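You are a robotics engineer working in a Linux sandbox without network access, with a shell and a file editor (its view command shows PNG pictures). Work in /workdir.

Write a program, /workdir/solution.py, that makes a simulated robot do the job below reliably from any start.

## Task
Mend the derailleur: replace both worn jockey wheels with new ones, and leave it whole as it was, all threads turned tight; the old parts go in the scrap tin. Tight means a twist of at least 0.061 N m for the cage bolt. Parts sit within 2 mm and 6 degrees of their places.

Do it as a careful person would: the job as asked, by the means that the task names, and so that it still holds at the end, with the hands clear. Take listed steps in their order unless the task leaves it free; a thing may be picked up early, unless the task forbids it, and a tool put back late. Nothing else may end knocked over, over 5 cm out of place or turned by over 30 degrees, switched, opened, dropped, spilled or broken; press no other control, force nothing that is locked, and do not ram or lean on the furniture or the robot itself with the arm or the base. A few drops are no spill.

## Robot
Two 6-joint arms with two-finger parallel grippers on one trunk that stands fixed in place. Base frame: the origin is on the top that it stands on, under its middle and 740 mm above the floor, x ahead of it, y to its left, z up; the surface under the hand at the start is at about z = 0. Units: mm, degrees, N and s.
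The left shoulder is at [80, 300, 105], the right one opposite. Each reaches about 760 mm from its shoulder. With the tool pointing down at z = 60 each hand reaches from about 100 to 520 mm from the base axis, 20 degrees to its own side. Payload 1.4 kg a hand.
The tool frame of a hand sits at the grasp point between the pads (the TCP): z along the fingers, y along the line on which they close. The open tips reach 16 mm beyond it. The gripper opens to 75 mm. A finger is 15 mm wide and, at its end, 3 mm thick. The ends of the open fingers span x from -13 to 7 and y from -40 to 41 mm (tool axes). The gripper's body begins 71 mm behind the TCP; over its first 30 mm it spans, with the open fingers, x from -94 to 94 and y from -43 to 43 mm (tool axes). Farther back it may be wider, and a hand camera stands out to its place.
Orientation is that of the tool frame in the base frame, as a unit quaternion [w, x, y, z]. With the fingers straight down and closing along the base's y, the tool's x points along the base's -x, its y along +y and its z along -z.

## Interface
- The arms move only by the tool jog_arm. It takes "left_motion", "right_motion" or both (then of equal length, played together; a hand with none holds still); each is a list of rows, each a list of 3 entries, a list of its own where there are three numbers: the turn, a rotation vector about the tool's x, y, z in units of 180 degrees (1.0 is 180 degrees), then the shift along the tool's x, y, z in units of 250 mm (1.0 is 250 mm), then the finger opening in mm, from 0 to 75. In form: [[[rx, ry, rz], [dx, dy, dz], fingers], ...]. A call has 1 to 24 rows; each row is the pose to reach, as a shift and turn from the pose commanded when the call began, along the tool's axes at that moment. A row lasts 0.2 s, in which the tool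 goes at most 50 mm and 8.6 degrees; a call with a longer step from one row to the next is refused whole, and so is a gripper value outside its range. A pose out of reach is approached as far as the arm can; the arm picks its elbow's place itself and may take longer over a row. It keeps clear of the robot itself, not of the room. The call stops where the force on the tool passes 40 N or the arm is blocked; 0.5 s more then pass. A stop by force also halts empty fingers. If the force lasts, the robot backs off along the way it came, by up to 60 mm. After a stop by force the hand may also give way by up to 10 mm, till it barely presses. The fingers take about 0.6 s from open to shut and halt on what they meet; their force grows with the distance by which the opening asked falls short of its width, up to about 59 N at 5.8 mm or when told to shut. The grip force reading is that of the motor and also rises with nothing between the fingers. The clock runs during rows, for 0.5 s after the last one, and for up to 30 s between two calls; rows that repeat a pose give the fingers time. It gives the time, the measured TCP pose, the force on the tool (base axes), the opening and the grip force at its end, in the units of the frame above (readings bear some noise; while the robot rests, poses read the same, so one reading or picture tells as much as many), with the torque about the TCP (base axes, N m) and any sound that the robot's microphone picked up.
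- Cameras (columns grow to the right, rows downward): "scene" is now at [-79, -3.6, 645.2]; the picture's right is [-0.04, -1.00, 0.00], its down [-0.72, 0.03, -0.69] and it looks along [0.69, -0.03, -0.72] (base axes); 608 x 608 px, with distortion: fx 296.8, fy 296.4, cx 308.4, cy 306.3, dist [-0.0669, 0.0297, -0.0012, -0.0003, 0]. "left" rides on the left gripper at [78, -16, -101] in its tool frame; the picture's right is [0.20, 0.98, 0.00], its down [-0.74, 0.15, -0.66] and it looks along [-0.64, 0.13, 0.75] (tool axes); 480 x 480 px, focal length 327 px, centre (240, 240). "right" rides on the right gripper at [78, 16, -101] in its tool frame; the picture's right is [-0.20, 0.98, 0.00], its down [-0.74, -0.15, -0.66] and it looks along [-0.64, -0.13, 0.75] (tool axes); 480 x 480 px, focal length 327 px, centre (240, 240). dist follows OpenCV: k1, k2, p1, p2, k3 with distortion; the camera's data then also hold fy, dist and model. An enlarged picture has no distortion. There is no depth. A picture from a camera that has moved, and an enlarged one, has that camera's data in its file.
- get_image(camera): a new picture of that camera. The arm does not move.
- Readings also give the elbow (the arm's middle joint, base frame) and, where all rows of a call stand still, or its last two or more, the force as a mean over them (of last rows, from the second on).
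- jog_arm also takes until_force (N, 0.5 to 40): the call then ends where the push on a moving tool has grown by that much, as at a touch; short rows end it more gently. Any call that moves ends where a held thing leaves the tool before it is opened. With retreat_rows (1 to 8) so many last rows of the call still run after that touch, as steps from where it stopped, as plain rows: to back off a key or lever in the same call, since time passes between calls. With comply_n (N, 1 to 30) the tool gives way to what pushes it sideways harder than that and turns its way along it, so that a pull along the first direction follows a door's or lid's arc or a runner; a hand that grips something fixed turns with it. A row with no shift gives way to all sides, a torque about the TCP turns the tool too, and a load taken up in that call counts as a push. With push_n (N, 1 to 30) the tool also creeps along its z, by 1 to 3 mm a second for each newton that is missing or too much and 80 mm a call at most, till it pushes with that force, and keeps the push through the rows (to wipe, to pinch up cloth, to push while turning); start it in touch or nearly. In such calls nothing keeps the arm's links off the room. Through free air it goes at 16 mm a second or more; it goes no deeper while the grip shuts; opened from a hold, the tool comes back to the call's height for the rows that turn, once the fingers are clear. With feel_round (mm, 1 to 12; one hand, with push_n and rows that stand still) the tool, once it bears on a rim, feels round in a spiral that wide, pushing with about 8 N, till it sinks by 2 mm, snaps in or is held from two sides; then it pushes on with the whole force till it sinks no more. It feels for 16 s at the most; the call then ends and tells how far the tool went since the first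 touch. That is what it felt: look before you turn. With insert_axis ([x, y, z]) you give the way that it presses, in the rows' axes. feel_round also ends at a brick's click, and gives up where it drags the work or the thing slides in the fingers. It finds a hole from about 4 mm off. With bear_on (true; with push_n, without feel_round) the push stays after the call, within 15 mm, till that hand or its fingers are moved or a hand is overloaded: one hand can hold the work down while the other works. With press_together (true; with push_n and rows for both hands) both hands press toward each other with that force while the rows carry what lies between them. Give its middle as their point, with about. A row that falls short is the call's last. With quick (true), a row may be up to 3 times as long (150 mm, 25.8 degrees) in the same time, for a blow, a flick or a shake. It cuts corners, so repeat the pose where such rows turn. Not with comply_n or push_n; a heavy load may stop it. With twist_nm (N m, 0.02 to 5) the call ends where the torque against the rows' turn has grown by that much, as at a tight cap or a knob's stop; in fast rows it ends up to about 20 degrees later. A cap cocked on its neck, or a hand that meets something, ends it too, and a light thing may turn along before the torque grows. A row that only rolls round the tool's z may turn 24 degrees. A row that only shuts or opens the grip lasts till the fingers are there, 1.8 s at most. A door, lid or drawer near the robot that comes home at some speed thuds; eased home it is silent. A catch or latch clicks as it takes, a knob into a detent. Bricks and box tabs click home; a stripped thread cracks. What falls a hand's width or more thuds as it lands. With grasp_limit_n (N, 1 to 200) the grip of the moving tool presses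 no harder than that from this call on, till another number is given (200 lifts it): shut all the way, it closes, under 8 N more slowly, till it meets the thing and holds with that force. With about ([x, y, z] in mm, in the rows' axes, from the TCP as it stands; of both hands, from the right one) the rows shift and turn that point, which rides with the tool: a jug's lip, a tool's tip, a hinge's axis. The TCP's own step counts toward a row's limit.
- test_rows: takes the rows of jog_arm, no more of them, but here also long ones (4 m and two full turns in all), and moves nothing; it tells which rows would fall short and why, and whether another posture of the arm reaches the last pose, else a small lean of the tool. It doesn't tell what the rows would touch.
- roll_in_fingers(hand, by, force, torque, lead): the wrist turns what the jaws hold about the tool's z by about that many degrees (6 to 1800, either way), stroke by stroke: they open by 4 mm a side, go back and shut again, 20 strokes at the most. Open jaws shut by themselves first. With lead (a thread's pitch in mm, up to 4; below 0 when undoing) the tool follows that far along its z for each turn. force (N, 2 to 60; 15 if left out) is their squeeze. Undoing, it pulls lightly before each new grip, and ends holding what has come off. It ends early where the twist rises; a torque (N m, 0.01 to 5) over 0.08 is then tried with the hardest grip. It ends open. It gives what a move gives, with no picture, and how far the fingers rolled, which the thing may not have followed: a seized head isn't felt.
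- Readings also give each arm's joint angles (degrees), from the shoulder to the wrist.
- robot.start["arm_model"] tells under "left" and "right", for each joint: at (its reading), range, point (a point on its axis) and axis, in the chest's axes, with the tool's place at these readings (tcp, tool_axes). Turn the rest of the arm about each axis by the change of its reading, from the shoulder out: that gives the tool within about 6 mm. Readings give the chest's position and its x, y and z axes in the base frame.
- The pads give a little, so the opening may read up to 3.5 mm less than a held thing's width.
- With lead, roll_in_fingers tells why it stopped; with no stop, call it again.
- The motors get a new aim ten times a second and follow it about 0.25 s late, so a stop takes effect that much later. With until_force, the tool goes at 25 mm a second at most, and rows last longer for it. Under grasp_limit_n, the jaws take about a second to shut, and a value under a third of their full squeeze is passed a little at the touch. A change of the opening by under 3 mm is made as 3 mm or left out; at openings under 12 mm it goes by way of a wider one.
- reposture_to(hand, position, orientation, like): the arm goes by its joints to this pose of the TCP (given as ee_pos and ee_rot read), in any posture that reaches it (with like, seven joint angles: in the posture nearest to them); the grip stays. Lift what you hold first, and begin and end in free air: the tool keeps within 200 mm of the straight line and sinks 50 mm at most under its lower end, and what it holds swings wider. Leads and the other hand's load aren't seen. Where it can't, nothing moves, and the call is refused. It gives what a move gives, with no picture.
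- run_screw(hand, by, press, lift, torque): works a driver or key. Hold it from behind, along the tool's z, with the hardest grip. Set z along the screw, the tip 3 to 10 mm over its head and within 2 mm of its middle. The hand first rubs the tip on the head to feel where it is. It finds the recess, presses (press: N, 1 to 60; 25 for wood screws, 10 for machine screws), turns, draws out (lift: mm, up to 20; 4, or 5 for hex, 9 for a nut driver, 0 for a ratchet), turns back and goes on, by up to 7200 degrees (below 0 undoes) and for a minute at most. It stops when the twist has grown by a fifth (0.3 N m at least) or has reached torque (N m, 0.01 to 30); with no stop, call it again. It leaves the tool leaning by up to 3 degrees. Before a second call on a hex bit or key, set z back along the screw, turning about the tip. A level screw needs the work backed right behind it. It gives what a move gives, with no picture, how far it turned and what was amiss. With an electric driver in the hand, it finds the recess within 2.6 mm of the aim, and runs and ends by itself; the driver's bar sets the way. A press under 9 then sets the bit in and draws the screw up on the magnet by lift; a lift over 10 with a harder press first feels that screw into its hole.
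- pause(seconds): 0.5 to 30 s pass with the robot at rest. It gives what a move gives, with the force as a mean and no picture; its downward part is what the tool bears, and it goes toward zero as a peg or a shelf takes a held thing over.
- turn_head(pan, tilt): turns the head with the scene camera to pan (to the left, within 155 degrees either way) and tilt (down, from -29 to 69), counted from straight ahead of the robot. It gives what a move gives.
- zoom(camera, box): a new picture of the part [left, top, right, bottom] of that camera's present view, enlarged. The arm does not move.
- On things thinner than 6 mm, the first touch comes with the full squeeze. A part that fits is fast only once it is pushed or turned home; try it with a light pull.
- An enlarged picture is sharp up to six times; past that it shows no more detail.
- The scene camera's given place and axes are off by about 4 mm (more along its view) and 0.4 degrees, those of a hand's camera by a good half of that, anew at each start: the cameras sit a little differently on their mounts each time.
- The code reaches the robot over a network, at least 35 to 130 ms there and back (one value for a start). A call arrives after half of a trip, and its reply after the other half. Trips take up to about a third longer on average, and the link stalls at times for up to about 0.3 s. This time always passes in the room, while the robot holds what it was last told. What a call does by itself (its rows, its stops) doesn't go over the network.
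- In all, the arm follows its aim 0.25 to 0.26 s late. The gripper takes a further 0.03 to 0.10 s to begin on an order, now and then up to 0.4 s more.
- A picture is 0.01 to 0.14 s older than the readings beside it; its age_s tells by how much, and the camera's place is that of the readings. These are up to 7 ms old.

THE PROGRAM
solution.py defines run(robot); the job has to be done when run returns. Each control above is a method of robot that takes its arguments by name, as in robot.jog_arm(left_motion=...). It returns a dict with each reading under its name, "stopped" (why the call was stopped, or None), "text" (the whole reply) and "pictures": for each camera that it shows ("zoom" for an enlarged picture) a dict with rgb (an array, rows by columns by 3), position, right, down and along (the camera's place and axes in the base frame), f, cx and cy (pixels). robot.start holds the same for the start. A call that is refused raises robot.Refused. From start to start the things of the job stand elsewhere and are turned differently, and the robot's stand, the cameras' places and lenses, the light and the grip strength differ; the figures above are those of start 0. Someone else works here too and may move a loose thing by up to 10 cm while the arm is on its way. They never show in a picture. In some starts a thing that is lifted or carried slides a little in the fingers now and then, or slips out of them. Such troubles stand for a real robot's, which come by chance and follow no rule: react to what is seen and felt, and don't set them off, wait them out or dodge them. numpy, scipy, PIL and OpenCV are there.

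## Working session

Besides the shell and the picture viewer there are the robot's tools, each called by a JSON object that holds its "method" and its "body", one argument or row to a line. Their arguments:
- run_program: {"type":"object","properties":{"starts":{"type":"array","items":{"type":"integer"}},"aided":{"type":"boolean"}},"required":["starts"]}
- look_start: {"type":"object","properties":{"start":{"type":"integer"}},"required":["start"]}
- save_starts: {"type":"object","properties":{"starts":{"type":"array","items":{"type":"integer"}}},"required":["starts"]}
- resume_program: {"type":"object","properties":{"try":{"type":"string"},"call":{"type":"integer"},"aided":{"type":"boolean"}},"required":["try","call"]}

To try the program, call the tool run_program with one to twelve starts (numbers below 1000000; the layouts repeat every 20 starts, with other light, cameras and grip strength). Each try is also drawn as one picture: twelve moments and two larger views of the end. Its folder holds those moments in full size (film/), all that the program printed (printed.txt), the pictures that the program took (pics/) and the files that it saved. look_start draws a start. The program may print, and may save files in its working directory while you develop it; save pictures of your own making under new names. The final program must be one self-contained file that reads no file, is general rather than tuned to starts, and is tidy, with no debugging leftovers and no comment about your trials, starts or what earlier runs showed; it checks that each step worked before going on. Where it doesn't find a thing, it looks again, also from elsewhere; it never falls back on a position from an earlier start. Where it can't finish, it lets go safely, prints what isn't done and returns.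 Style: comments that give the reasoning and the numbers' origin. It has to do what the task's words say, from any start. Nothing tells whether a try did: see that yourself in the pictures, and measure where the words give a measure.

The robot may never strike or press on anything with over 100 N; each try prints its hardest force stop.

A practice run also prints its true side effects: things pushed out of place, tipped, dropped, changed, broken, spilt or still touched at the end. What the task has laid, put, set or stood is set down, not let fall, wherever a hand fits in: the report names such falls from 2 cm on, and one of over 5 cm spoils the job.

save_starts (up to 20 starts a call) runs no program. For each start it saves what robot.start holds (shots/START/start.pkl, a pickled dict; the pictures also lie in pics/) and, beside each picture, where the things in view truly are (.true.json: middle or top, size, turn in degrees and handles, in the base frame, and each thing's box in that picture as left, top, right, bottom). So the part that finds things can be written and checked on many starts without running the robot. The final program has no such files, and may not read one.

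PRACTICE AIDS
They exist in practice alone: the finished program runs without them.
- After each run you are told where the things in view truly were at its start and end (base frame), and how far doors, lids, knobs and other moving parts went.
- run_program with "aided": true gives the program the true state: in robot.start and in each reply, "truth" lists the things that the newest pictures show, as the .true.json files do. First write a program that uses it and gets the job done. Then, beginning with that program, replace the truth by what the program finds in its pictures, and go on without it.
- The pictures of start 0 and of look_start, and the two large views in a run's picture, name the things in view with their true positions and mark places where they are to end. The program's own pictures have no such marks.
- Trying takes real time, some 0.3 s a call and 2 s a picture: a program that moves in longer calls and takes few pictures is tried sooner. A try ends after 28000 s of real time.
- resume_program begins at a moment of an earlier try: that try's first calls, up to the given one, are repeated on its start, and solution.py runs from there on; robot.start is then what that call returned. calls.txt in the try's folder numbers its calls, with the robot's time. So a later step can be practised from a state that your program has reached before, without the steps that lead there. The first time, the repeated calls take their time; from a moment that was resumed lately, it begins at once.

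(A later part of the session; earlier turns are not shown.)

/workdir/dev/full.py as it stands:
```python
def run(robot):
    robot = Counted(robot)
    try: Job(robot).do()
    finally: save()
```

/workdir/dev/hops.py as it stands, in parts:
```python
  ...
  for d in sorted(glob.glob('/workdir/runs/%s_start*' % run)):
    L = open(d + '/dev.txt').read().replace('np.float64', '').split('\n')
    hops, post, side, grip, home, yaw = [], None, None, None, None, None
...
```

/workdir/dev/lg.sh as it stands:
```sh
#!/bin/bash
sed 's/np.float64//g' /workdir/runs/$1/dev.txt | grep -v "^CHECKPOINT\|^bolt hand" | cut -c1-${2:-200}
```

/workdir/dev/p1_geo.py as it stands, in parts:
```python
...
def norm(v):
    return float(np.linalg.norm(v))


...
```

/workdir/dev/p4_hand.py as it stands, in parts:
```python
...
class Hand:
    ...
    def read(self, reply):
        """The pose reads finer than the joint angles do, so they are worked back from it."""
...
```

```bash
cd /workdir/dev; for s in 82 85 90 94 96 97 99; do echo == $s; ./lg.sh 036_start$s 260 | awk '/STEP 13/,0' | grep -B1 -A6 "^tight at" | grep -v "  fit" | cut -c1-200; done
```

```text
== 82
stroke 1 59 r t 1171.1 tip [-39.54  35.32  59.99] yaw 67.7 tilt 0.4 w 6.8 grip 55.0 F [-0.6  1.5 -1.2] T [-0.02, -0.02, -0.08] stopped in row 8 (right hand): the torque grew by the amount asked; the c
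tight at -17.93973183956598
stroke 1 0 r t 1189.9 tip [-38.99  35.73  61.43] yaw 113.8 tilt 0.3 w 6.2 grip 54.8 F [2.4 4.4 2.2] T [0.05, -0.02, -0.12] stopped in row 6 (right hand): the torque grew by the amount asked; the comma
stroke 1 -31 r t 1204.2 tip [-39.56  35.78  60.4 ] yaw 141.5 tilt 0.1 w 7.1 grip 54.9 F [1.5 3.6 1.3] T [-0.02, 0.07, -0.03] stopped in row 4 (right hand): the torque grew by the amount asked; the com
DONE left cage bolt [-39.73  35.28  50.  ] t 1207.5 calls 661 [([295.0, 31.0, 57.0], -38.0, 0), ([296.0, -41.0, 59.0], -12.0, 0)]
STEP 14 tightening the right cage bolt [661, 1207.5]
--
stroke 0 58 r t 1304.5 tip [-40.02 -36.27  59.99] yaw 114.7 tilt 0.5 w 6.8 grip 54.9 F [1.2 2.3 2.2] T [-0.06, 0.07, -0.04] stopped in row 5 (right hand): the torque grew by the amount asked; the comm
tight at 35.67646548712136
stroke 0 0 r t 1322.1 tip [-38.84 -37.03  60.81] yaw 123.3 tilt 0.6 w 6.2 grip 54.7 F [3.1 2.9 2.6] T [0.07, 0.05, -0.06] stopped in row 5 (right hand): the torque grew by the amount asked; the comman
stroke 0 -14 r t 1336.1 tip [-38.87 -37.48  60.78] yaw 116.9 tilt 0.7 w 6.2 grip 55.3 F [3.8 3.9 2. ] T [0.04, 0.02, -0.09] stopped in row 5 (right hand): the torque grew by the amount asked; the comm
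DONE right cage bolt [-38.62 -36.73  50.  ] t 1339.5 calls 722 [([295.0, 30.0, 57.0], -38.0, 0), ([296.0, -42.0, 57.0], -35.0, 0)]
== 85
stroke 1 55 r t 1101.5 tip [-39.38  37.03  60.19] yaw 96.1 tilt 0.5 w 6.6 grip 58.8 F [1.5 3.4 2.4] T [0.04, -0.12, -0.03] stopped in row 6 (right hand): the torque grew by the amount asked; the comma
tight at 5.415233170086054
stroke 1 0 r t 1116.3 tip [-39.27  35.43  61.21] yaw 135.7 tilt 0.2 w 5.9 grip 58.7 F [2.5 4.1 1.8] T [0.0, -0.03, -0.08] stopped in row 4 (right hand): the torque grew by the amount asked; the comman
stroke 1 -10 r t 1134.1 tip [-38.95  35.77  61.4 ] yaw 131.6 tilt 0.3 w 5.9 grip 59.6 F [1.1 3.1 2.2] T [0.05, -0.03, -0.1] stopped in row 5 (right hand): the torque grew by the amount asked; the comm
DONE left cage bolt [-39.82  35.17  50.  ] t 1137.3 calls 631 [([295.0, 30.0, 57.0], 41.0, 0), ([296.0, -42.0, 59.0], -12.0, 0)]
STEP 14 tightening the right cage bolt [631, 1137.3]
--
stroke 0 57 r t 1226.8 tip [-38.74 -37.83  60.96] yaw 129.5 tilt 1.1 w 6.3 grip 58.6 F [1.7 1.4 2. ] T [-0.05, -0.02, 0.03] stopped in row 4 (right hand): the torque grew by the amount asked; the comm
tight at 47.51876133651447
stroke 0 0 r t 1238.1 tip [-39.3  -36.03  60.88] yaw 130.0 tilt 0.4 w 5.9 grip 59.3 F [2.  2.6 2. ] T [0.03, 0.0, -0.12] stopped in row 4 (right hand): the torque grew by the amount asked; the command
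stroke 0 -8 r t 1248.4 tip [-39.66 -35.85  60.48] yaw 125.6 tilt 0.2 w 5.9 grip 58.9 F [1.2 1.1 0.2] T [0.02, -0.16, -0.1] stopped in row 5 (right hand): the torque grew by the amount asked; the comma
DONE right cage bolt [-38.83 -36.47  50.  ] t 1251.7 calls 684 [([295.0, 30.0, 57.0], 41.0, 0), ([296.0, -42.0, 57.0], -26.0, 0)]
== 90
stroke 1 54 r t 1074.2 tip [-40.16  36.12  61.22] yaw 81.7 tilt 0.5 w 6.0 grip 58.9 F [ 1.6  1.  -0.3] T [0.01, -0.04, -0.07] stopped in row 7 (right hand): the torque grew by the amount asked; the co
tight at -9.170671453151414
stroke 1 0 r t 1089.4 tip [-40.2   35.89  59.9 ] yaw 114.6 tilt 0.4 w 6.8 grip 58.6 F [2.1 2.7 2.2] T [-0.04, 0.02, -0.02] stopped in row 5 (right hand): the torque grew by the amount asked; the comma
stroke 1 -30 r t 1110.4 tip [-38.93  35.78  61.47] yaw 126.4 tilt 0.3 w 6.0 grip 59.2 F [2.2 3.3 2.7] T [-0.04, 0.07, -0.04] stopped in row 4 (right hand): the torque grew by the amount asked; the com
DONE left cage bolt [-40.31  35.89  50.  ] t 1113.6 calls 636 [([295.0, 31.0, 57.0], -23.0, 0), ([295.0, -41.0, 59.0], 41.0, 0)]
STEP 14 tightening the right cage bolt [636, 1113.6]
--
stroke 0 54 r t 1190.7 tip [-40.88 -35.05  60.74] yaw 128.7 tilt 0.7 w 6.2 grip 58.7 F [2.5 2.9 0.5] T [0.02, 0.01, 0.01] stopped in row 4 (right hand): the torque grew by the amount asked; the comman
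tight at 45.59950547311121
stroke 0 0 r t 1207.5 tip [-39.13 -36.27  61.  ] yaw 123.9 tilt 0.3 w 6.0 grip 59.4 F [2.2 3.6 0.8] T [-0.02, -0.03, -0.09] stopped in row 5 (right hand): the torque grew by the amount asked; the comm
stroke 0 -14 r t 1222.7 tip [-38.9  -36.72  60.6 ] yaw 120.3 tilt 0.5 w 6.0 grip 59.1 F [-1.4 -0.3 -0.3] T [0.08, -0.04, -0.07] stopped in row 4 (right hand): the torque grew by the amount asked; the 
DONE right cage bolt [-38.37 -36.94  50.  ] t 1225.9 calls 691 [([295.0, 32.0, 57.0], -23.0, 0), ([295.0, -40.0, 57.0], 30.0, 0)]
== 94
stroke 1 59 r t 1508.2 tip [-39.7   35.13  59.91] yaw 69.8 tilt 0.1 w 6.7 grip 52.8 F [ 0.4  0.7 -0.2] T [-0.03, -0.06, -0.09] stopped in row 8 (right hand): the torque grew by the amount asked; the c
tight at -18.708783814796874
stroke 1 0 r t 1528.1 tip [-39.64  35.79  61.59] yaw 123.6 tilt 0.2 w 6.1 grip 53.1 F [2.8 4.2 2.7] T [0.02, -0.03, -0.01] stopped in row 5 (right hand): the torque grew by the amount asked; the comma
stroke 1 -24 r t 1542.3 tip [-40.07  35.77  61.27] yaw 119.4 tilt 0.4 w 6.1 grip 52.6 F [0.8 2.9 2. ] T [-0.02, -0.01, -0.09] stopped in row 6 (right hand): the torque grew by the amount asked; the co
DONE left cage bolt [-39.59  35.87  50.  ] t 1545.4 calls 940 [([246.0, -19.0, 57.0], -32.0, 0), ([246.0, -91.0, 59.0], 54.0, 0)]
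STEP 14 tightening the right cage bolt [940, 1545.4]
--
stroke 0 60 r t 1629.4 tip [-39.65 -38.15  60.94] yaw 73.4 tilt 0.5 w 6.1 grip 53.0 F [2.2 1.5 0.8] T [-0.04, 0.01, -0.11] stopped in row 8 (right hand): the torque grew by the amount asked; the comma
tight at -5.5748111810329135
stroke 0 0 r t 1646.8 tip [-40.12 -36.01  60.92] yaw 125.6 tilt 0.3 w 6.1 grip 52.7 F [1.1 2.1 0.5] T [0.01, 0.04, -0.1] stopped in row 5 (right hand): the torque grew by the amount asked; the command
stroke 0 -14 r t 1660.8 tip [-39.02 -35.78  60.76] yaw 120.3 tilt 0.3 w 6.1 grip 53.2 F [0.7 2.7 0. ] T [-0.03, 0.06, -0.05] stopped in row 5 (right hand): the torque grew by the amount asked; the com
DONE right cage bolt [-39.25 -36.83  50.  ] t 1663.9 calls 995 [([246.0, -91.0, 57.0], 30.0, 0)]
== 96
stroke 1 54 l t 1486.0 tip [-39.02  34.32  60.51] yaw -16.4 tilt 0.2 w 6.1 grip 51.0 F [ 2.7 -1.4  1.3] T [-0.07, 0.08, -0.05] stopped in row 7 (left hand): the torque grew by the amount asked; the co
tight at -8.43618574036691
stroke 1 0 l t 1500.8 tip [-40.01  34.95  60.71] yaw 30.3 tilt 0.4 w 6.1 grip 51.4 F [ 2.8 -1.9  1.5] T [0.03, -0.01, -0.16] stopped in row 5 (left hand): the torque grew by the amount asked; the comm
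stroke 1 -16 l t 1521.7 tip [-40.31  35.23  60.78] yaw 24.4 tilt 0.3 w 6.1 grip 50.3 F [ 2.5 -1.6  1. ] T [0.12, -0.01, -0.09] stopped in row 5 (left hand): the torque grew by the amount asked; the co
DONE left cage bolt [-39.73  34.82  50.  ] t 1524.9 calls 910 [([295.0, 81.0, 57.0], -4.0, 0), ([294.0, 9.0, 59.0], -19.0, 0)]
STEP 14 tightening the right cage bolt [910, 1524.9]
--
stroke 0 54 l t 1599.6 tip [-41.18 -36.77  59.57] yaw -10.3 tilt 0.3 w 6.8 grip 51.2 F [ 2.9 -2.8  2.2] T [0.08, -0.02, -0.06] stopped in row 6 (left hand): the torque grew by the amount asked; the co
tight at 4.715910537313704
stroke 0 0 l t 1616.7 tip [-39.65 -35.41  60.53] yaw 35.9 tilt 0.3 w 6.8 grip 51.2 F [ 3.4 -3.1  2.2] T [0.0, -0.06, -0.05] stopped in row 4 (left hand): the torque grew by the amount asked; the comma
stroke 0 -3 l t 1627.6 tip [-41.33 -35.66  60.3 ] yaw 37.5 tilt 0.7 w 6.8 grip 51.2 F [ 1.5 -1.9  1.3] T [0.07, -0.02, 0.03] stopped in row 3 (left hand): the torque grew by the amount asked; the comm
DONE right cage bolt [-40.19 -36.01  50.  ] t 1630.6 calls 960 [([296.0, 82.0, 57.0], -4.0, 0), ([294.0, 10.0, 57.0], -39.0, 0)]
== 97
stroke 1 55 l t 1071.0 tip [-42.02  36.39  60.9 ] yaw -14.5 tilt 0.5 w 6.1 grip 52.9 F [ 1.9 -1.7  1.4] T [0.05, 0.03, -0.06] stopped in row 7 (left hand): the torque grew by the amount asked; the com
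tight at -5.131528875425602
stroke 1 0 l t 1087.4 tip [-39.28  35.4   59.57] yaw 42.5 tilt 0.4 w 6.7 grip 53.3 F [ 1.8 -1.4  1.4] T [0.09, 0.02, -0.05] stopped in row 4 (left hand): the torque grew by the amount asked; the comma
stroke 1 -4 l t 1098.4 tip [-39.78  34.62  59.29] yaw 43.6 tilt 0.6 w 6.7 grip 52.8 F [ 2.3 -2.4  1.4] T [0.04, -0.02, -0.06] stopped in row 4 (left hand): the torque grew by the amount asked; the com
DONE left cage bolt [-39.31  34.61  50.  ] t 1101.6 calls 609 [([295.0, 80.0, 57.0], 16.0, 0), ([296.0, 8.0, 59.0], -60.0, 0)]
STEP 14 tightening the right cage bolt [609, 1101.6]
--
stroke 0 56 l t 1174.3 tip [-40.69 -35.85  61.19] yaw -37.7 tilt 0.6 w 6.1 grip 52.8 F [ 1.5 -2.1  1.9] T [0.06, 0.02, -0.09] stopped in row 8 (left hand): the torque grew by the amount asked; the com
tight at -20.353573721751133
stroke 0 0 l t 1192.0 tip [-40.7  -36.01  60.72] yaw 18.8 tilt 0.8 w 6.1 grip 53.1 F [ 4.3 -2.9  3. ] T [-0.06, -0.03, -0.08] stopped in row 4 (left hand): the torque grew by the amount asked; the com
stroke 0 -19 l t 1208.6 tip [-40.22 -36.53  60.74] yaw 17.3 tilt 0.1 w 6.1 grip 52.9 F [ 3.5 -3.3  1.2] T [-0.06, -0.03, -0.07] stopped in row 4 (left hand): the torque grew by the amount asked; the c
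DONE right cage bolt [-40.73 -35.8   50.  ] t 1211.8 calls 660 [([294.0, 81.0, 57.0], 15.0, 0), ([294.0, 9.0, 57.0], -73.0, 0)]
== 99
stroke 1 56 r t 1117.3 tip [-38.87  34.89  60.4 ] yaw 86.1 tilt 0.2 w 7.0 grip 59.3 F [1.8 3.7 2.1] T [0.0, -0.11, -0.04] stopped in row 7 (right hand): the torque grew by the amount asked; the comman
tight at -2.021037273060159
stroke 1 0 r t 1133.2 tip [-39.45  35.01  59.83] yaw 110.2 tilt 0.3 w 6.8 grip 59.1 F [1.9 3.8 2.2] T [-0.01, -0.04, -0.06] stopped in row 6 (right hand): the torque grew by the amount asked; the comm
stroke 1 -34 r t 1150.2 tip [-39.75  35.24  59.26] yaw 142.5 tilt 0.2 w 7.0 grip 58.9 F [2.3 2.8 1.5] T [0.03, 0.01, -0.06] stopped in row 4 (right hand): the torque grew by the amount asked; the comm
DONE left cage bolt [-39.6   34.81  50.  ] t 1153.5 calls 617 [([295.0, 31.0, 57.0], 25.0, 0), ([296.0, -41.0, 59.0], 17.0, 0)]
STEP 14 tightening the right cage bolt [617, 1153.5]
--
stroke 0 58 r t 1263.2 tip [-39.22 -38.17  59.65] yaw 68.2 tilt 0.3 w 7.0 grip 58.8 F [4.7 4.2 2.1] T [0.02, -0.04, -0.06] stopped in row 8 (right hand): the torque grew by the amount asked; the comma
tight at -11.704192178505082
stroke 0 0 r t 1283.2 tip [-38.91 -38.24  61.04] yaw 88.1 tilt 0.4 w 6.0 grip 59.0 F [0.8 0.8 0.8] T [0.05, -0.12, -0.13] stopped in row 7 (right hand): the torque grew by the amount asked; the comman
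stroke 0 -50 r t 1302.8 tip [-39.41 -36.71  60.56] yaw 138.2 tilt 0.3 w 6.2 grip 58.9 F [2.1 3.  1.9] T [-0.04, -0.03, 0.03] stopped in row 2 (right hand): the torque grew by the amount asked; the com
DONE right cage bolt [-38.58 -37.48  50.  ] t 1306.1 calls 691 [([295.0, 32.0, 57.0], 24.0, 0), ([294.0, -40.0, 57.0], -5.0, 0)]
```

```bash
cd /workdir/dev; grep -l "twist_nm\|torque=" e*.py; ls ../runs; for f in $(grep -l "twist_nm\|torque=" e*.py); do echo "--- $f"; cat $f | head -60; done | cut -c1-200 | head -200
```

```text
e20.py
001_start0
003_start0
004_start0
005_start0
006_start1
006_start2
006_start3
006_start4
007_start0
008_start0
009_start1
009_start13
009_start6
010_start0
010_start6
011_start0
012_start0
013_start0
014_start0
015_start0
016_start0
017_start0
018_start0
019_start0
020_start0
021_start0
022_start0
022_start1
022_start2
023_start0
024_start0
025_start0
026_start0
027_start0
028_start0
029_start0
029_start12
029_start14
029_start6
030_start12
031_start12
032_start20
032_start21
032_start26
032_start27
032_start32
032_start33
032_start34
032_start38
033_start42
033_start47
033_start49
033_start52
033_start53
033_start54
033_start55
033_start58
034_start42
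035_start62
035_start63
035_start64
035_start65
035_start68
035_start70
035_start71
035_start74
035_start75
035_start76
035_start77
035_start79
036_start82
036_start85
036_start90
036_start91
036_start94
036_start96
036_start97
036_start99
--- e20.py
def run(robot):
    robot = Counted(robot)
    try:
        job = restore('/workdir/runs/029_start12/ck_14.pkl', robot)
        hand, low, high = job.bolt_hand(0); place = job.bench.posts[0]
        def yaw():
            r = robot.zoom(camera='right', box=[180, 240, 300, 360])
            return [(o['centre'][2], o['yaw']) for o in r.get('truth', []) if 'bolt' in o['name'] and o['centre'][1] < -120]
        job.hover(hand, vec(*place, PLATE_Z + 15), high, BOLT.opening)
        place = job.see_hole(hand, 0)[:2]
        hand.move(tips_at(place, 61, high), 30)
        send0 = hand.send
        for stroke in range(10):
            hand.settle(tips_at(place, 60.5, high), 1.5, (-0.9, 0.9), 8)
            hand.send = lambda c, o=None, **k: send0(c, o, twist_nm=0.08, **k)
            try: hand.swing(place, (60.5, 60.5), (high, low), 0)
            except Trouble as e: say(e)
            hand.send = send0
            show(hand, 'stroke %d' % stroke); say(hand.reply['stopped'], yaw())
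            hand.swing(place, (60.5, 60.5), (hand.pose.yaw, high), BOLT.opening)
            if stroke % 3 == 0: hand.look(); place = job.see_hole(hand, 0)[:2]
    finally: save()
```

```bash
cd /workdir/runs; cat 030_start12/dev.txt | sed 's/np.float64//g' | cut -c1-220 | head -50; grep -l "slip" */dev.txt */printed.txt 2>/dev/null | head; for r in 013 014 015 016 017 018 019 020 021; do echo "== $r"; cat ${r}_start0/printed.txt ${r}_start0/dev.txt 2>/dev/null | sed 's/np.float64//g' | cut -c1-200 | grep -i "T \[" | head -12; done
```

```text
bolt hand [('right', array([ -3.86, -57.67, 122.33])), ('left', array([14.28,  0.  ,  0.  ]))]
  fit 0 hole 0 31 0.78 [-40.48   0.95  58.  ] yaw -0.8 tilt 0.0 moved [-0.85  1.2   0.  ] [-0.  0. -0.]
stroke 0 940 r t 1134.6 tip [-37.81 -40.03  60.38] yaw -57.9 tilt 1.1 w 6.9 grip 54.1 F [ 2.4 -0.7  0.7] T [-0.1, 0.03, 0.03]  stops so far: 1, the hardest at 40 N
  fit 1 hole 0 21 0.68 [-40.59   0.81  58.  ] yaw -0.8 tilt 0.0 moved [-0.95  1.07 -0.  ] [ 0. -0. -0.]
stroke 0 760 r t 1144.5 tip [-39.77 -36.74  61.27] yaw -57.7 tilt 0.3 w 6.6 grip 53.8 F [2.7 0.  1.2] T [0.0, -0.02, 0.01]  stops so far: 1, the hardest at 40 N
stroke 0 580 r t 1152.7 tip [-39.73 -37.45  60.2 ] yaw -57.7 tilt 0.6 w 6.6 grip 53.8 F [2.6 0.4 1. ] T [-0.04, 0.01, 0.08]  stops so far: 1, the hardest at 40 N
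stroke 0 400 r t 1160.8 tip [-40.05 -37.4   60.39] yaw -57.7 tilt 0.5 w 6.6 grip 54.1 F [2.3 1.8 1.1] T [-0.02, 0.01, 0.05]  stops so far: 1, the hardest at 40 N
bolt hand [('right', array([ -3.86, -57.35, 122.65])), ('left', array([14.28,  0.  ,  0.  ]))]
stroke 0 [-40.89 -34.82  59.33] 0.0 6.6 [(57.0, 89.0)]
  yaw 103 0.05 [0.05, 0.05] roll lag 0.64 6.6 [(58.0, 68.0)]
  yaw 83 0.06 [0.06, 0.05] roll lag 0.62 6.6 [(57.0, 48.0)]
  yaw 63 0.02 [0.01, 0.05] roll lag 0.57 6.6 [(57.0, 29.0)]
  yaw 43 0.03 [0.02, 0.06] roll lag 0.48 6.6 [(57.0, 8.0)]
  yaw 23 0.05 [0.05, 0.04] roll lag 0.47 6.6 [(57.0, -12.0)]
  yaw 3 0.04 [0.09, 0.05] roll lag 0.42 6.6 [(57.0, -31.0)]
  yaw -17 -0.02 [0.0, 0.08] roll lag 0.64 6.6 [(57.0, -51.0)]
  yaw -37 0.08 [0.09, 0.07] roll lag 0.79 6.6 [(57.0, -71.0)]
  yaw -57 0.11 [0.12, 0.12] roll lag 1.16 6.6 [(57.0, -89.0)]
stroke 1 [-40.27 -35.83  59.54] 0.0 6.6 [(57.0, -89.0)]
  yaw 103 0.11 [0.12, 0.09] roll lag 0.95 6.6 [(57.0, -98.0)]
  yaw 83 0.26 [0.14, 0.13] roll lag 1.22 6.9 [(57.0, -105.0)]
  yaw 63 0.1 [0.13, 0.06] roll lag 1.08 6.9 [(57.0, -105.0)]
  yaw 43 0.13 [0.1, 0.1] roll lag 1.18 6.0 [(57.0, -106.0)]
  yaw 23 0.26 [0.19, 0.14] roll lag 1.21 6.3 [(57.0, -120.0)]
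  yaw 4 0.15 [0.14, 0.17] roll lag 1.34 6.9 [(57.0, -122.0)]
  yaw -17 0.07 [0.04, 0.02] roll lag 0.60 6.6 [(57.0, -122.0)]
  yaw -37 0.21 [0.2, 0.13] roll lag 1.29 6.3 [(57.0, -123.0)]
  yaw -56 0.19 [0.14, 0.15] roll lag 1.62 6.9 [(57.0, -124.0)]
stroke 2 [-40.94 -35.43  60.16] 0.04 6.9 [(57.0, -124.0)]
  yaw 103 0.12 [0.09, 0.07] roll lag 0.83 6.9 [(57.0, -125.0)]
  yaw 83 0.19 [0.18, 0.16] roll lag 1.16 6.0 [(57.0, -125.0)]
  yaw 64 0.2 [0.18, 0.15] roll lag 1.49 6.9 [(57.0, -127.0)]
  yaw 43 0.07 [0.09, 0.09] roll lag 0.91 6.9 [(57.0, -127.0)]
  yaw 23 0.12 [0.14, 0.14] roll lag 0.96 6.0 [(57.0, -127.0)]
  yaw 4 0.22 [0.16, 0.15] roll lag 1.38 6.6 [(57.0, -128.0)]
  yaw -17 0.08 [0.12, 0.08] roll lag 0.66 6.9 [(57.0, -129.0)]
  yaw -37 0.08 [0.08, 0.08] roll lag 0.69 6.0 [(57.0, -129.0)]
  yaw -56 0.21 [0.17, 0.2] roll lag 1.45 6.6 [(57.0, -130.0)]
stroke 3 [-40.84 -35.23  59.44] 0.04 6.9 [(57.0, -130.0)]
  yaw 103 0.15 [0.09, 0.07] roll lag 0.54 6.9 [(57.0, -131.0)]
  yaw 83 0.13 [0.13, 0.09] roll lag 0.97 6.6 [(57.0, -131.0)]
  yaw 63 0.16 [0.17, 0.17] roll lag 1.21 6.9 [(57.0, -132.0)]
  yaw 43 0.1 [0.11, 0.13] roll lag 1.10 7.2 [(57.0, -132.0)]
  yaw 23 0.13 [0.11, 0.11] roll lag 0.81 6.6 [(57.0, -132.0)]
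  yaw 4 0.22 [0.16, 0.16] roll lag 1.58 6.9 [(57.0, -133.0)]
  yaw -17 0.14 [0.13, 0.13] roll lag 1.22 7.2 [(57.0, -133.0)]
  yaw -37 0.12 [0.1, 0.1] roll lag 1.14 6.6 [(57.0, -133.0)]
  yaw -56 0.19 [0.15, 0.15] roll lag 1.67 6.9 [(57.0, -133.0)]
== 013
 r t 631.4 tip [ -94.55 -101.08   32.24] yaw 49.8 tilt 0.3 w 6.2 grip 29.5 F [-0.3  0.2  2.1] T [-0.03, 0.09, 0.03]  
   truth cage bolt [240.0, -156.0, 26.0] 20.0 0
   truth cage bolt [240.0, -184.0, 26.0] 11.0 0
== 014
at r t 650.3 tip [-39.78  -0.99  52.58] yaw 90.0 tilt 0.2 w 30.0 grip 0.0 F [-1.8 -3.2 -0.3] T [0.01, 0.02, 0.02]  
shut r t 652.1 tip [-39.03  -0.9   52.77] yaw 89.7 tilt 0.1 w 15.2 grip 21.6 F [-2.6 -1.8  0.5] T [0.04, -0.05, 0.0]  
up r t 654.0 tip [-39.93  -1.52  62.84] yaw 89.8 tilt 0.1 w 15.2 grip 22.0 F [-0.5  0.3 -2.1] T [0.01, 0.01, -0.03]  
down r t 663.5 tip [ -84.06 -214.62   17.79] yaw 90.0 tilt 0.0 w 15.2 grip 21.7 F [0.  0.  1.6] T [0.0, 0.03, -0.02]  
at r t 676.3 tip [-40.12 -35.21  46.9 ] yaw 70.0 tilt 0.1 w 62.4 grip 0.0 F [-1.2 -3.6 -0.6] T [-0.01, -0.05, -0.04]  
shut r t 678.1 tip [-39.63 -35.27  46.6 ] yaw 70.4 tilt 0.2 w 46.0 grip 22.8 F [-0.7  0.   0. ] T [-0.01, 0.01, -0.01]  
up r t 680.3 tip [-39.83 -35.14  59.97] yaw 70.4 tilt 0.4 w 46.0 grip 22.9 F [ 1.2  1.6 -1.3] T [0.01, -0.05, -0.04]  
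down r t 690.1 tip [  20.41 -230.22   23.47] yaw -30.1 tilt 0.9 w 46.0 grip 23.2 F [ 0.1  2.2 10. ] T [-0.33, 0.13, 0.04]  
at r t 713.2 tip [-40.03  36.2   46.74] yaw 69.8 tilt 0.4 w 62.0 grip 0.0 F [-0.3 -0.5  1. ] T [-0.01, 0.03, -0.04]  
shut r t 715.0 tip [-40.82  34.6   44.31] yaw 69.9 tilt 0.5 w 46.8 grip 21.2 F [ 0.1 -0.9 -0.4] T [0.02, 0.0, -0.01]  
up r t 717.2 tip [-40.79  33.41  57.79] yaw 69.9 tilt 1.0 w 46.8 grip 21.4 F [-0.7  0.4 -1.9] T [0.03, 0.02, -0.01]  
down r t 727.1 tip [  70.12 -231.56   21.42] yaw -29.9 tilt 0.6 w 46.4 grip 22.5 F [0.3 0.1 7.3] T [-0.21, 0.11, -0.02]  
== 015
at l t 756.0 tip [-70.38 145.19  22.18] yaw -40.0 tilt 0.3 w 62.0 grip 0.1 F [ 0.7 -0.2  1.1] T [0.06, 0.01, 0.0]  
shut l t 758.0 tip [-68.34 143.68  21.48] yaw -39.9 tilt 0.2 w 46.0 grip 23.4 F [0.6 1.3 1.4] T [0.01, 0.03, -0.04]  
up l t 760.4 tip [-69.13 144.05  38.92] yaw -39.8 tilt 0.3 w 46.0 grip 23.3 F [-0.1 -0.3 -1.7] T [-0.06, 0.02, 0.02]  
== 016
at l t 760.1 tip [-70.66 229.91  21.97] yaw -40.0 tilt 0.1 w 62.0 grip 0.1 F [-0.1 -1.2 -1.2] T [0.03, 0.0, 0.03]  
shut l t 762.1 tip [-69.3  229.59  22.31] yaw -40.1 tilt 0.4 w 46.4 grip 23.0 F [ 0.7 -2.1  0.6] T [0.02, 0.04, 0.01]  
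up l t 764.5 tip [-70.9  231.7   40.34] yaw -39.9 tilt 0.3 w 46.4 grip 23.0 F [ 0.  -0.7 -1.4] T [-0.03, -0.02, 0.05]  
high l t 765.9 tip [-68.89 230.36  70.93] yaw -40.0 tilt 0.5 w 46.4 grip 22.9 F [ 1.1  1.5 -1.9] T [-0.04, -0.02, -0.03]  
at r t 823.6 tip [-70.5  144.3   21.98] yaw 59.9 tilt 0.2 w 62.8 grip 0.1 F [ 0.3 -1.3 -1.1] T [0.03, -0.01, -0.04]  
shut r t 825.5 tip [-70.67 144.62  22.91] yaw 60.1 tilt 0.1 w 47.6 grip 22.2 F [-0.6 -1.   0.4] T [0.02, -0.02, 0.0]  
up r t 827.8 tip [-68.42 146.23  44.49] yaw 60.1 tilt 0.6 w 47.6 grip 22.3 F [-0.3 -0.5  1.4] T [0.01, -0.03, 0.02]  
high r t 829.0 tip [-68.02 145.24  71.01] yaw 60.1 tilt 5.0 w 47.6 grip 22.1 F [4.8 7.3 2.5] T [-0.07, 0.03, 0.01]  
at r t 898.3 tip [ -84.01 -214.59   19.23] yaw 90.1 tilt 0.1 w 29.6 grip 0.1 F [ 1.5  0.6 -1.4] T [0.02, -0.02, -0.02]  
shut r t 900.1 tip [ -82.93 -215.2    19.29] yaw 89.6 tilt 0.3 w 15.2 grip 21.9 F [-1.1 -1.3  0.6] T [0.01, 0.0, 0.02]  
== 017
holds right cage bolt [-0.63  0.   25.05] r t 239.0 tip [-39.44 -36.43  64.95] yaw 132.3 tilt 0.4 w 6.6 grip 49.1 F [-0.9 -0.1  0.9] T [0.04, -0.01, -0.02]  
DONE right cage bolt [ -94.48 -128.56   19.  ] t 255.3 calls 118 [([295.0, -19.0, 57.0], -90.0, 0), ([240.0, -183.0, 26.0], -6.0, 0)]
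holds left cage bolt [ 0.66  0.   25.87] r t 474.2 tip [-40.97  35.64  65.77] yaw 140.9 tilt 1.0 w 6.6 grip 50.4 F [ 0.6  1.7 -0.7] T [-0.02, -0.05, -0.03]  
DONE left cage bolt [ -94.38 -100.16   19.  ] t 507.1 calls 247 [([239.0, -155.0, 26.0], 10.0, 0), ([240.0, -183.0, 26.0], -6.0, 0)]
choose cage plate [(1.2), (91.2)] right [ -84. -215.   24.] (90.0, 90.0)
== 018
choose cage plate [(1.2), (91.2)] right [ -84. -215.   24.] (90.0, 90.0)
holds cage plate [ 1.64  0.13 10.09] r t 521.7 tip [-44.14   1.67  54.26] yaw 84.0 tilt 0.4 w 14.8 grip 37.8 F [-1.3 -2.7 -0.2] T [0.01, -0.05, -0.02]  
choose right worn wheel [(0.1), (91.4)] right [  23.74 -213.     17.  ] ((52.42781599495396), (5.053708950310664))
holds right worn wheel [ 0.03 -0.16 11.62] r t 544.8 tip [-40.1  -35.9   46.62] yaw 52.6 tilt 0.4 w 46.4 grip 35.1 F [3.2 2.  2.5] T [-0.03, 0.09, 0.01]  
choose left worn wheel [(0.0), (91.0)] right [  74.73 -211.75   17.  ] ((51.10366234664116), (4.502854260879758))
holds left worn wheel [ 0.32  0.04 14.24] r t 577.9 tip [-39.77  36.23  49.24] yaw 51.0 tilt 0.4 w 46.4 grip 35.1 F [0.7 0.5 1. ] T [0.01, -0.02, -0.03]  
choose right new wheel [(0.2), (1.0)] right [-40. -36.  50.] ((63.479972180225474), (52.42781599495396))
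bad width r t 613.5 tip [-71.31 144.61  27.09] yaw 63.4 tilt 0.3 w 19.9 grip 34.7 F [-0.3 -0.8 -0.8] T [0.03, -0.03, 0.02]  
== 019
== 020
== 021
```

```bash
cd /workdir/dev; cat > homes.py <<'EOF'
import re, sys, glob, numpy as np
np.set_printoptions(precision=2, suppress=True, linewidth=200)
def arrs(l): return [np.array(a.replace(',',' ').split(), float) for a in re.findall(r'\[([-\d\.\se,]+)\]', l)]
R={}
for run in sys.argv[1:]:
  for d in sorted(glob.glob('/workdir/runs/%s_start*' % run)):
    L = open(d + '/dev.txt').read().replace('np.float64', '').split('\n'); n=0; step=0; yaw=None; refs=[]; posts={}
    for i,l in enumerate(L):
        if l.startswith('STEP'): step=int(l.split()[1])
        if l.startswith('choose'):
            m = re.findall(r'([-\d\.]+)\)+$', l); yaw = float(m[0]) if m else yaw; side='l' if '] left' in l else 'r'
        if l.startswith('holds'): side=l.split('] ')[1][0]
        m=re.match(r'  fit \d+ post (\d)',l)
        if m: posts[int(m[1])]=arrs(l)[0]
        if l.startswith('   hop'):
            n+=1
            if '(0, 3.5)' in l or '(3.5, 0)' in l: refs.append(arrs(l)[0][2])
        if l.startswith('TROUBLE'): n=0; refs=[]
        if l.startswith('  home'):
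            kind='plate' if 'plate' in l else 'wheel' if 'wheel' in l else 'holder' if step<6 else 'bolt'
            y=yaw
            if kind=='bolt':
                y=next((float(re.search(r'yaw ([-\d\.]+)',k)[1]) for k in L[i:i+3] if k.startswith('stroke')),np.nan)+155
            h=arrs(l)[0]; a=np.radians(y); f=np.array([np.cos(a),np.sin(a)]); s=np.array([-f[1],f[0]])
            extra=''
            if kind=='plate':
                fy=next((float(re.search(r'yaw ([-\d\.]+)',k)[1]) for k in L[i:i+3] if 'cage plate' in k and k.startswith('  fit')),np.nan)
                py=np.degrees(np.arctan2(posts[0][0]-posts[1][0],posts[1][1]-posts[0][1])); extra='yaw fit-posts %.2f dist %.2f'%((fy-py+90)%180-90, np.linalg.norm(posts[0]-posts[1]))
            R.setdefault((kind,side),[]).append((h[:2]@f,h[:2]@s,h[2],n))
            if kind in('plate',): print(d[-11:],kind,side,'yaw %.0f'%y,'n',n,'fwd %.2f side %.2f z %.2f'%(h[:2]@f,h[:2]@s,h[2]),'ref',refs[:1],extra)
            n=0; refs=[]
for k,v in sorted(R.items()): v=np.array(v); print(k,len(v),'mean',np.nanmean(v,0),'median',np.nanmedian(v,0),'std',np.nanstd(v,0))
EOF
python3 homes.py 033 035 036
```

```text
033_start47 plate r yaw 90 n 3 fwd -0.18 side -0.04 z 0.86 ref [np.float64(-1.02)] yaw fit-posts -0.42 dist 71.72
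033_start49 plate r yaw 90 n 6 fwd -0.19 side -0.41 z 0.92 ref [np.float64(-0.59)] yaw fit-posts 0.07 dist 71.75
033_start52 plate r yaw 90 n 2 fwd -0.01 side 0.24 z 0.42 ref [np.float64(-1.09)] yaw fit-posts -0.43 dist 71.51
033_start53 plate r yaw 90 n 2 fwd -0.44 side 0.09 z 1.00 ref [np.float64(-0.36)] yaw fit-posts -0.30 dist 71.81
033_start54 plate r yaw 91 n 2 fwd -2.71 side 0.09 z 0.91 ref [np.float64(0.44)] yaw fit-posts 1.80 dist 72.00
033_start54 plate r yaw 91 n 3 fwd -2.35 side 0.50 z 0.87 ref [np.float64(0.99)] yaw fit-posts 2.03 dist 71.95
033_start54 plate r yaw 91 n 10 fwd -1.87 side -0.28 z 0.85 ref [np.float64(0.52)] yaw fit-posts 2.51 dist 71.90
033_start55 plate r yaw 90 n 7 fwd -0.72 side -1.83 z 1.29 ref [np.float64(-0.38)] yaw fit-posts 0.34 dist 71.77
033_start58 plate r yaw 90 n 2 fwd 0.13 side 0.14 z 0.69 ref [np.float64(-0.41)] yaw fit-posts -0.21 dist 71.87
035_start62 plate r yaw 90 n 6 fwd 0.27 side -0.14 z 0.01 ref [np.float64(0.2)] yaw fit-posts -0.26 dist 71.81
035_start63 plate r yaw 90 n 3 fwd -0.01 side 0.21 z 0.29 ref [np.float64(-0.28)] yaw fit-posts -0.30 dist 71.89
035_start64 plate r yaw 90 n 2 fwd 0.55 side 0.10 z -0.15 ref [np.float64(-0.29)] yaw fit-posts -0.24 dist 71.71
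035_start65 plate r yaw 89 n 2 fwd 0.09 side -0.27 z 0.03 ref [np.float64(-0.59)] yaw fit-posts -0.57 dist 71.79
035_start68 plate r yaw 90 n 12 fwd 0.50 side -0.56 z -0.31 ref [np.float64(-0.09)] yaw fit-posts 0.07 dist 71.82
035_start71 plate r yaw 90 n 3 fwd 0.44 side 0.23 z -0.41 ref [np.float64(0.37)] yaw fit-posts -0.07 dist 71.90
035_start74 plate l yaw -90 n 18 fwd 0.15 side 0.55 z 0.30 ref [np.float64(-0.14)] yaw fit-posts 0.58 dist 71.91
035_start75 plate r yaw 90 n 4 fwd 0.29 side -0.39 z 0.09 ref [np.float64(-0.67)] yaw fit-posts -0.13 dist 71.61
035_start77 plate r yaw 90 n 26 fwd -0.21 side 0.82 z 1.10 ref [np.float64(-0.03)] yaw fit-posts 0.16 dist 71.86
035_start79 plate r yaw 90 n 6 fwd 0.23 side -0.57 z 0.03 ref [np.float64(0.21)] yaw fit-posts -0.03 dist 71.87
036_start82 plate r yaw 90 n 3 fwd 0.60 side 0.09 z 0.22 ref [np.float64(0.01)] yaw fit-posts -0.15 dist 71.78
036_start85 plate r yaw 90 n 4 fwd 0.82 side 0.10 z -0.51 ref [np.float64(-0.46)] yaw fit-posts -0.38 dist 71.77
036_start90 plate r yaw 90 n 2 fwd 0.57 side 0.24 z 0.19 ref [np.float64(-0.27)] yaw fit-posts 0.07 dist 71.82
036_start91 plate r yaw 89 n 4 fwd 0.66 side -0.34 z -0.14 ref [np.float64(-0.35)] yaw fit-posts -0.11 dist 71.83
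036_start94 plate l yaw -90 n 25 fwd -0.00 side 0.02 z 0.50 ref [np.float64(-0.8)] yaw fit-posts 0.67 dist 71.80
036_start94 plate l yaw -90 n 6 fwd 0.21 side 0.14 z -0.12 ref [np.float64(-0.66)] yaw fit-posts 0.40 dist 71.75
036_start96 plate r yaw 90 n 6 fwd 0.61 side 0.21 z -0.04 ref [np.float64(-0.95)] yaw fit-posts -0.29 dist 71.81
036_start97 plate r yaw 90 n 4 fwd 0.27 side -0.22 z -0.21 ref [np.float64(-0.59)] yaw fit-posts -0.30 dist 71.78
036_start99 plate r yaw 90 n 2 fwd 0.42 side -0.19 z -0.49 ref [np.float64(0.06)] yaw fit-posts -0.44 dist 71.87
('bolt', 'l') 4 mean [-0.22  0.16  0.01  5.  ] median [-0.22  0.29  0.04  5.  ] std [0.24 0.32 0.29 3.  ]
('bolt', 'r') 43 mean [-0.29 -0.02  0.19  3.7 ] median [-0.23  0.02  0.1   2.  ] std [0.49 0.44 0.46 3.94]
('holder', 'l') 11 mean [ 0.18  0.21 -0.89  4.  ] median [ 0.28  0.19 -0.82  2.  ] std [0.33 0.26 0.49 4.43]
('holder', 'r') 44 mean [-0.66 -0.56 -0.01  1.39] median [-0.65 -0.46 -0.06  1.  ] std [0.43 0.41 0.3  1.17]
('plate', 'l') 3 mean [ 0.12  0.24  0.23 16.33] median [ 0.15  0.14  0.3  18.  ] std [0.09 0.23 0.26 7.85]
('plate', 'r') 25 mean [-0.09 -0.09  0.3   5.04] median [0.23 0.09 0.19 3.  ] std [0.9  0.48 0.54 4.98]
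('wheel', 'l') 40 mean [ 0.49  0.19 -0.63  9.22] median [ 0.52  0.23 -0.62  3.5 ] std [ 0.34  0.3   0.33 10.91]
('wheel', 'r') 11 mean [ 0.72 -0.32 -0.81  3.73] median [ 0.62 -0.29 -0.83  2.  ] std [0.21 0.17 0.3  3.72]
```

```bash
cd /workdir/dev; ls; cat build.sh; wc -l p*.py devhooks.py full.py; ls ../runs | tail -30
```

```text
ba.pkl
ba.py
ba2.py
ba2_slab.pkl
ba2_vague.pkl
ba3.py
ba4.py
bak1
bak2
bak3
bak4
bak5
bp.py
build.sh
devhooks.py
e1.py
e10.py
e10a.py
e11.py
e12.py
e12a.py
e13.py
e14.py
e15.py
e16.py
e17.py
e18.py
e19.py
e2.py
e20.py
e21.py
e3.py
e4.py
e5.py
e5b.py
e6.py
e7.py
e8.py
e9.py
fing.pkl
fing.py
full.py
homes.py
hops.py
kin.py
lg.sh
lib0.py
lib1.py
lib2.py
lib3.py
mock.py
mont.py
p1_geo.py
p2_model.py
p3_vis.py
p4_hand.py
p4_old.txt
p5_bench.py
p6_job.py
p6_old.txt
p7_job.py
scenes.pkl
sends.py
sub.py
sum.sh
t0.py
t1.pkl
t1.py
t10.py
t11.py
t12.py
t13.py
t14.py
t15.py
t16.py
t17.py
t18.py
t19.py
t2.py
t20.py
t21.py
t22.py
t23.py
t24.py
t25.py
t26.py
t27.py
t28.py
t29.py
t3.py
t30.py
t31.py
t32.py
t33.py
t34.py
t35.py
t36.py
t36_old.npy
t36_slab.npy
t36_vague.npy
t36_vague2.npy
t37.py
t38.py
t4.py
t40.py
t41.py
t42.py
t43.py
t44.py
t45.py
t46.py
t47.py
t5.py
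t6.py
t7.py
t8.py
t9.py
vis0.py
#!/bin/bash
cd /workdir/dev; cat p1_geo.py p2_model.py p3_vis.py p4_hand.py p5_bench.py p6_job.py p7_job.py devhooks.py "$@" > ../solution.py; python3 -m py_compile ../solution.py
  235 p1_geo.py
  132 p2_model.py
  297 p3_vis.py
  368 p4_hand.py
   86 p5_bench.py
  352 p6_job.py
  292 p7_job.py
   84 devhooks.py
    4 full.py
 1850 total
032_start38
033_start42
033_start47
033_start49
033_start52
033_start53
033_start54
033_start55
033_start58
034_start42
035_start62
035_start63
035_start64
035_start65
035_start68
035_start70
035_start71
035_start74
035_start75
035_start76
035_start77
035_start79
036_start82
036_start85
036_start90
036_start91
036_start94
036_start96
036_start97
036_start99
```

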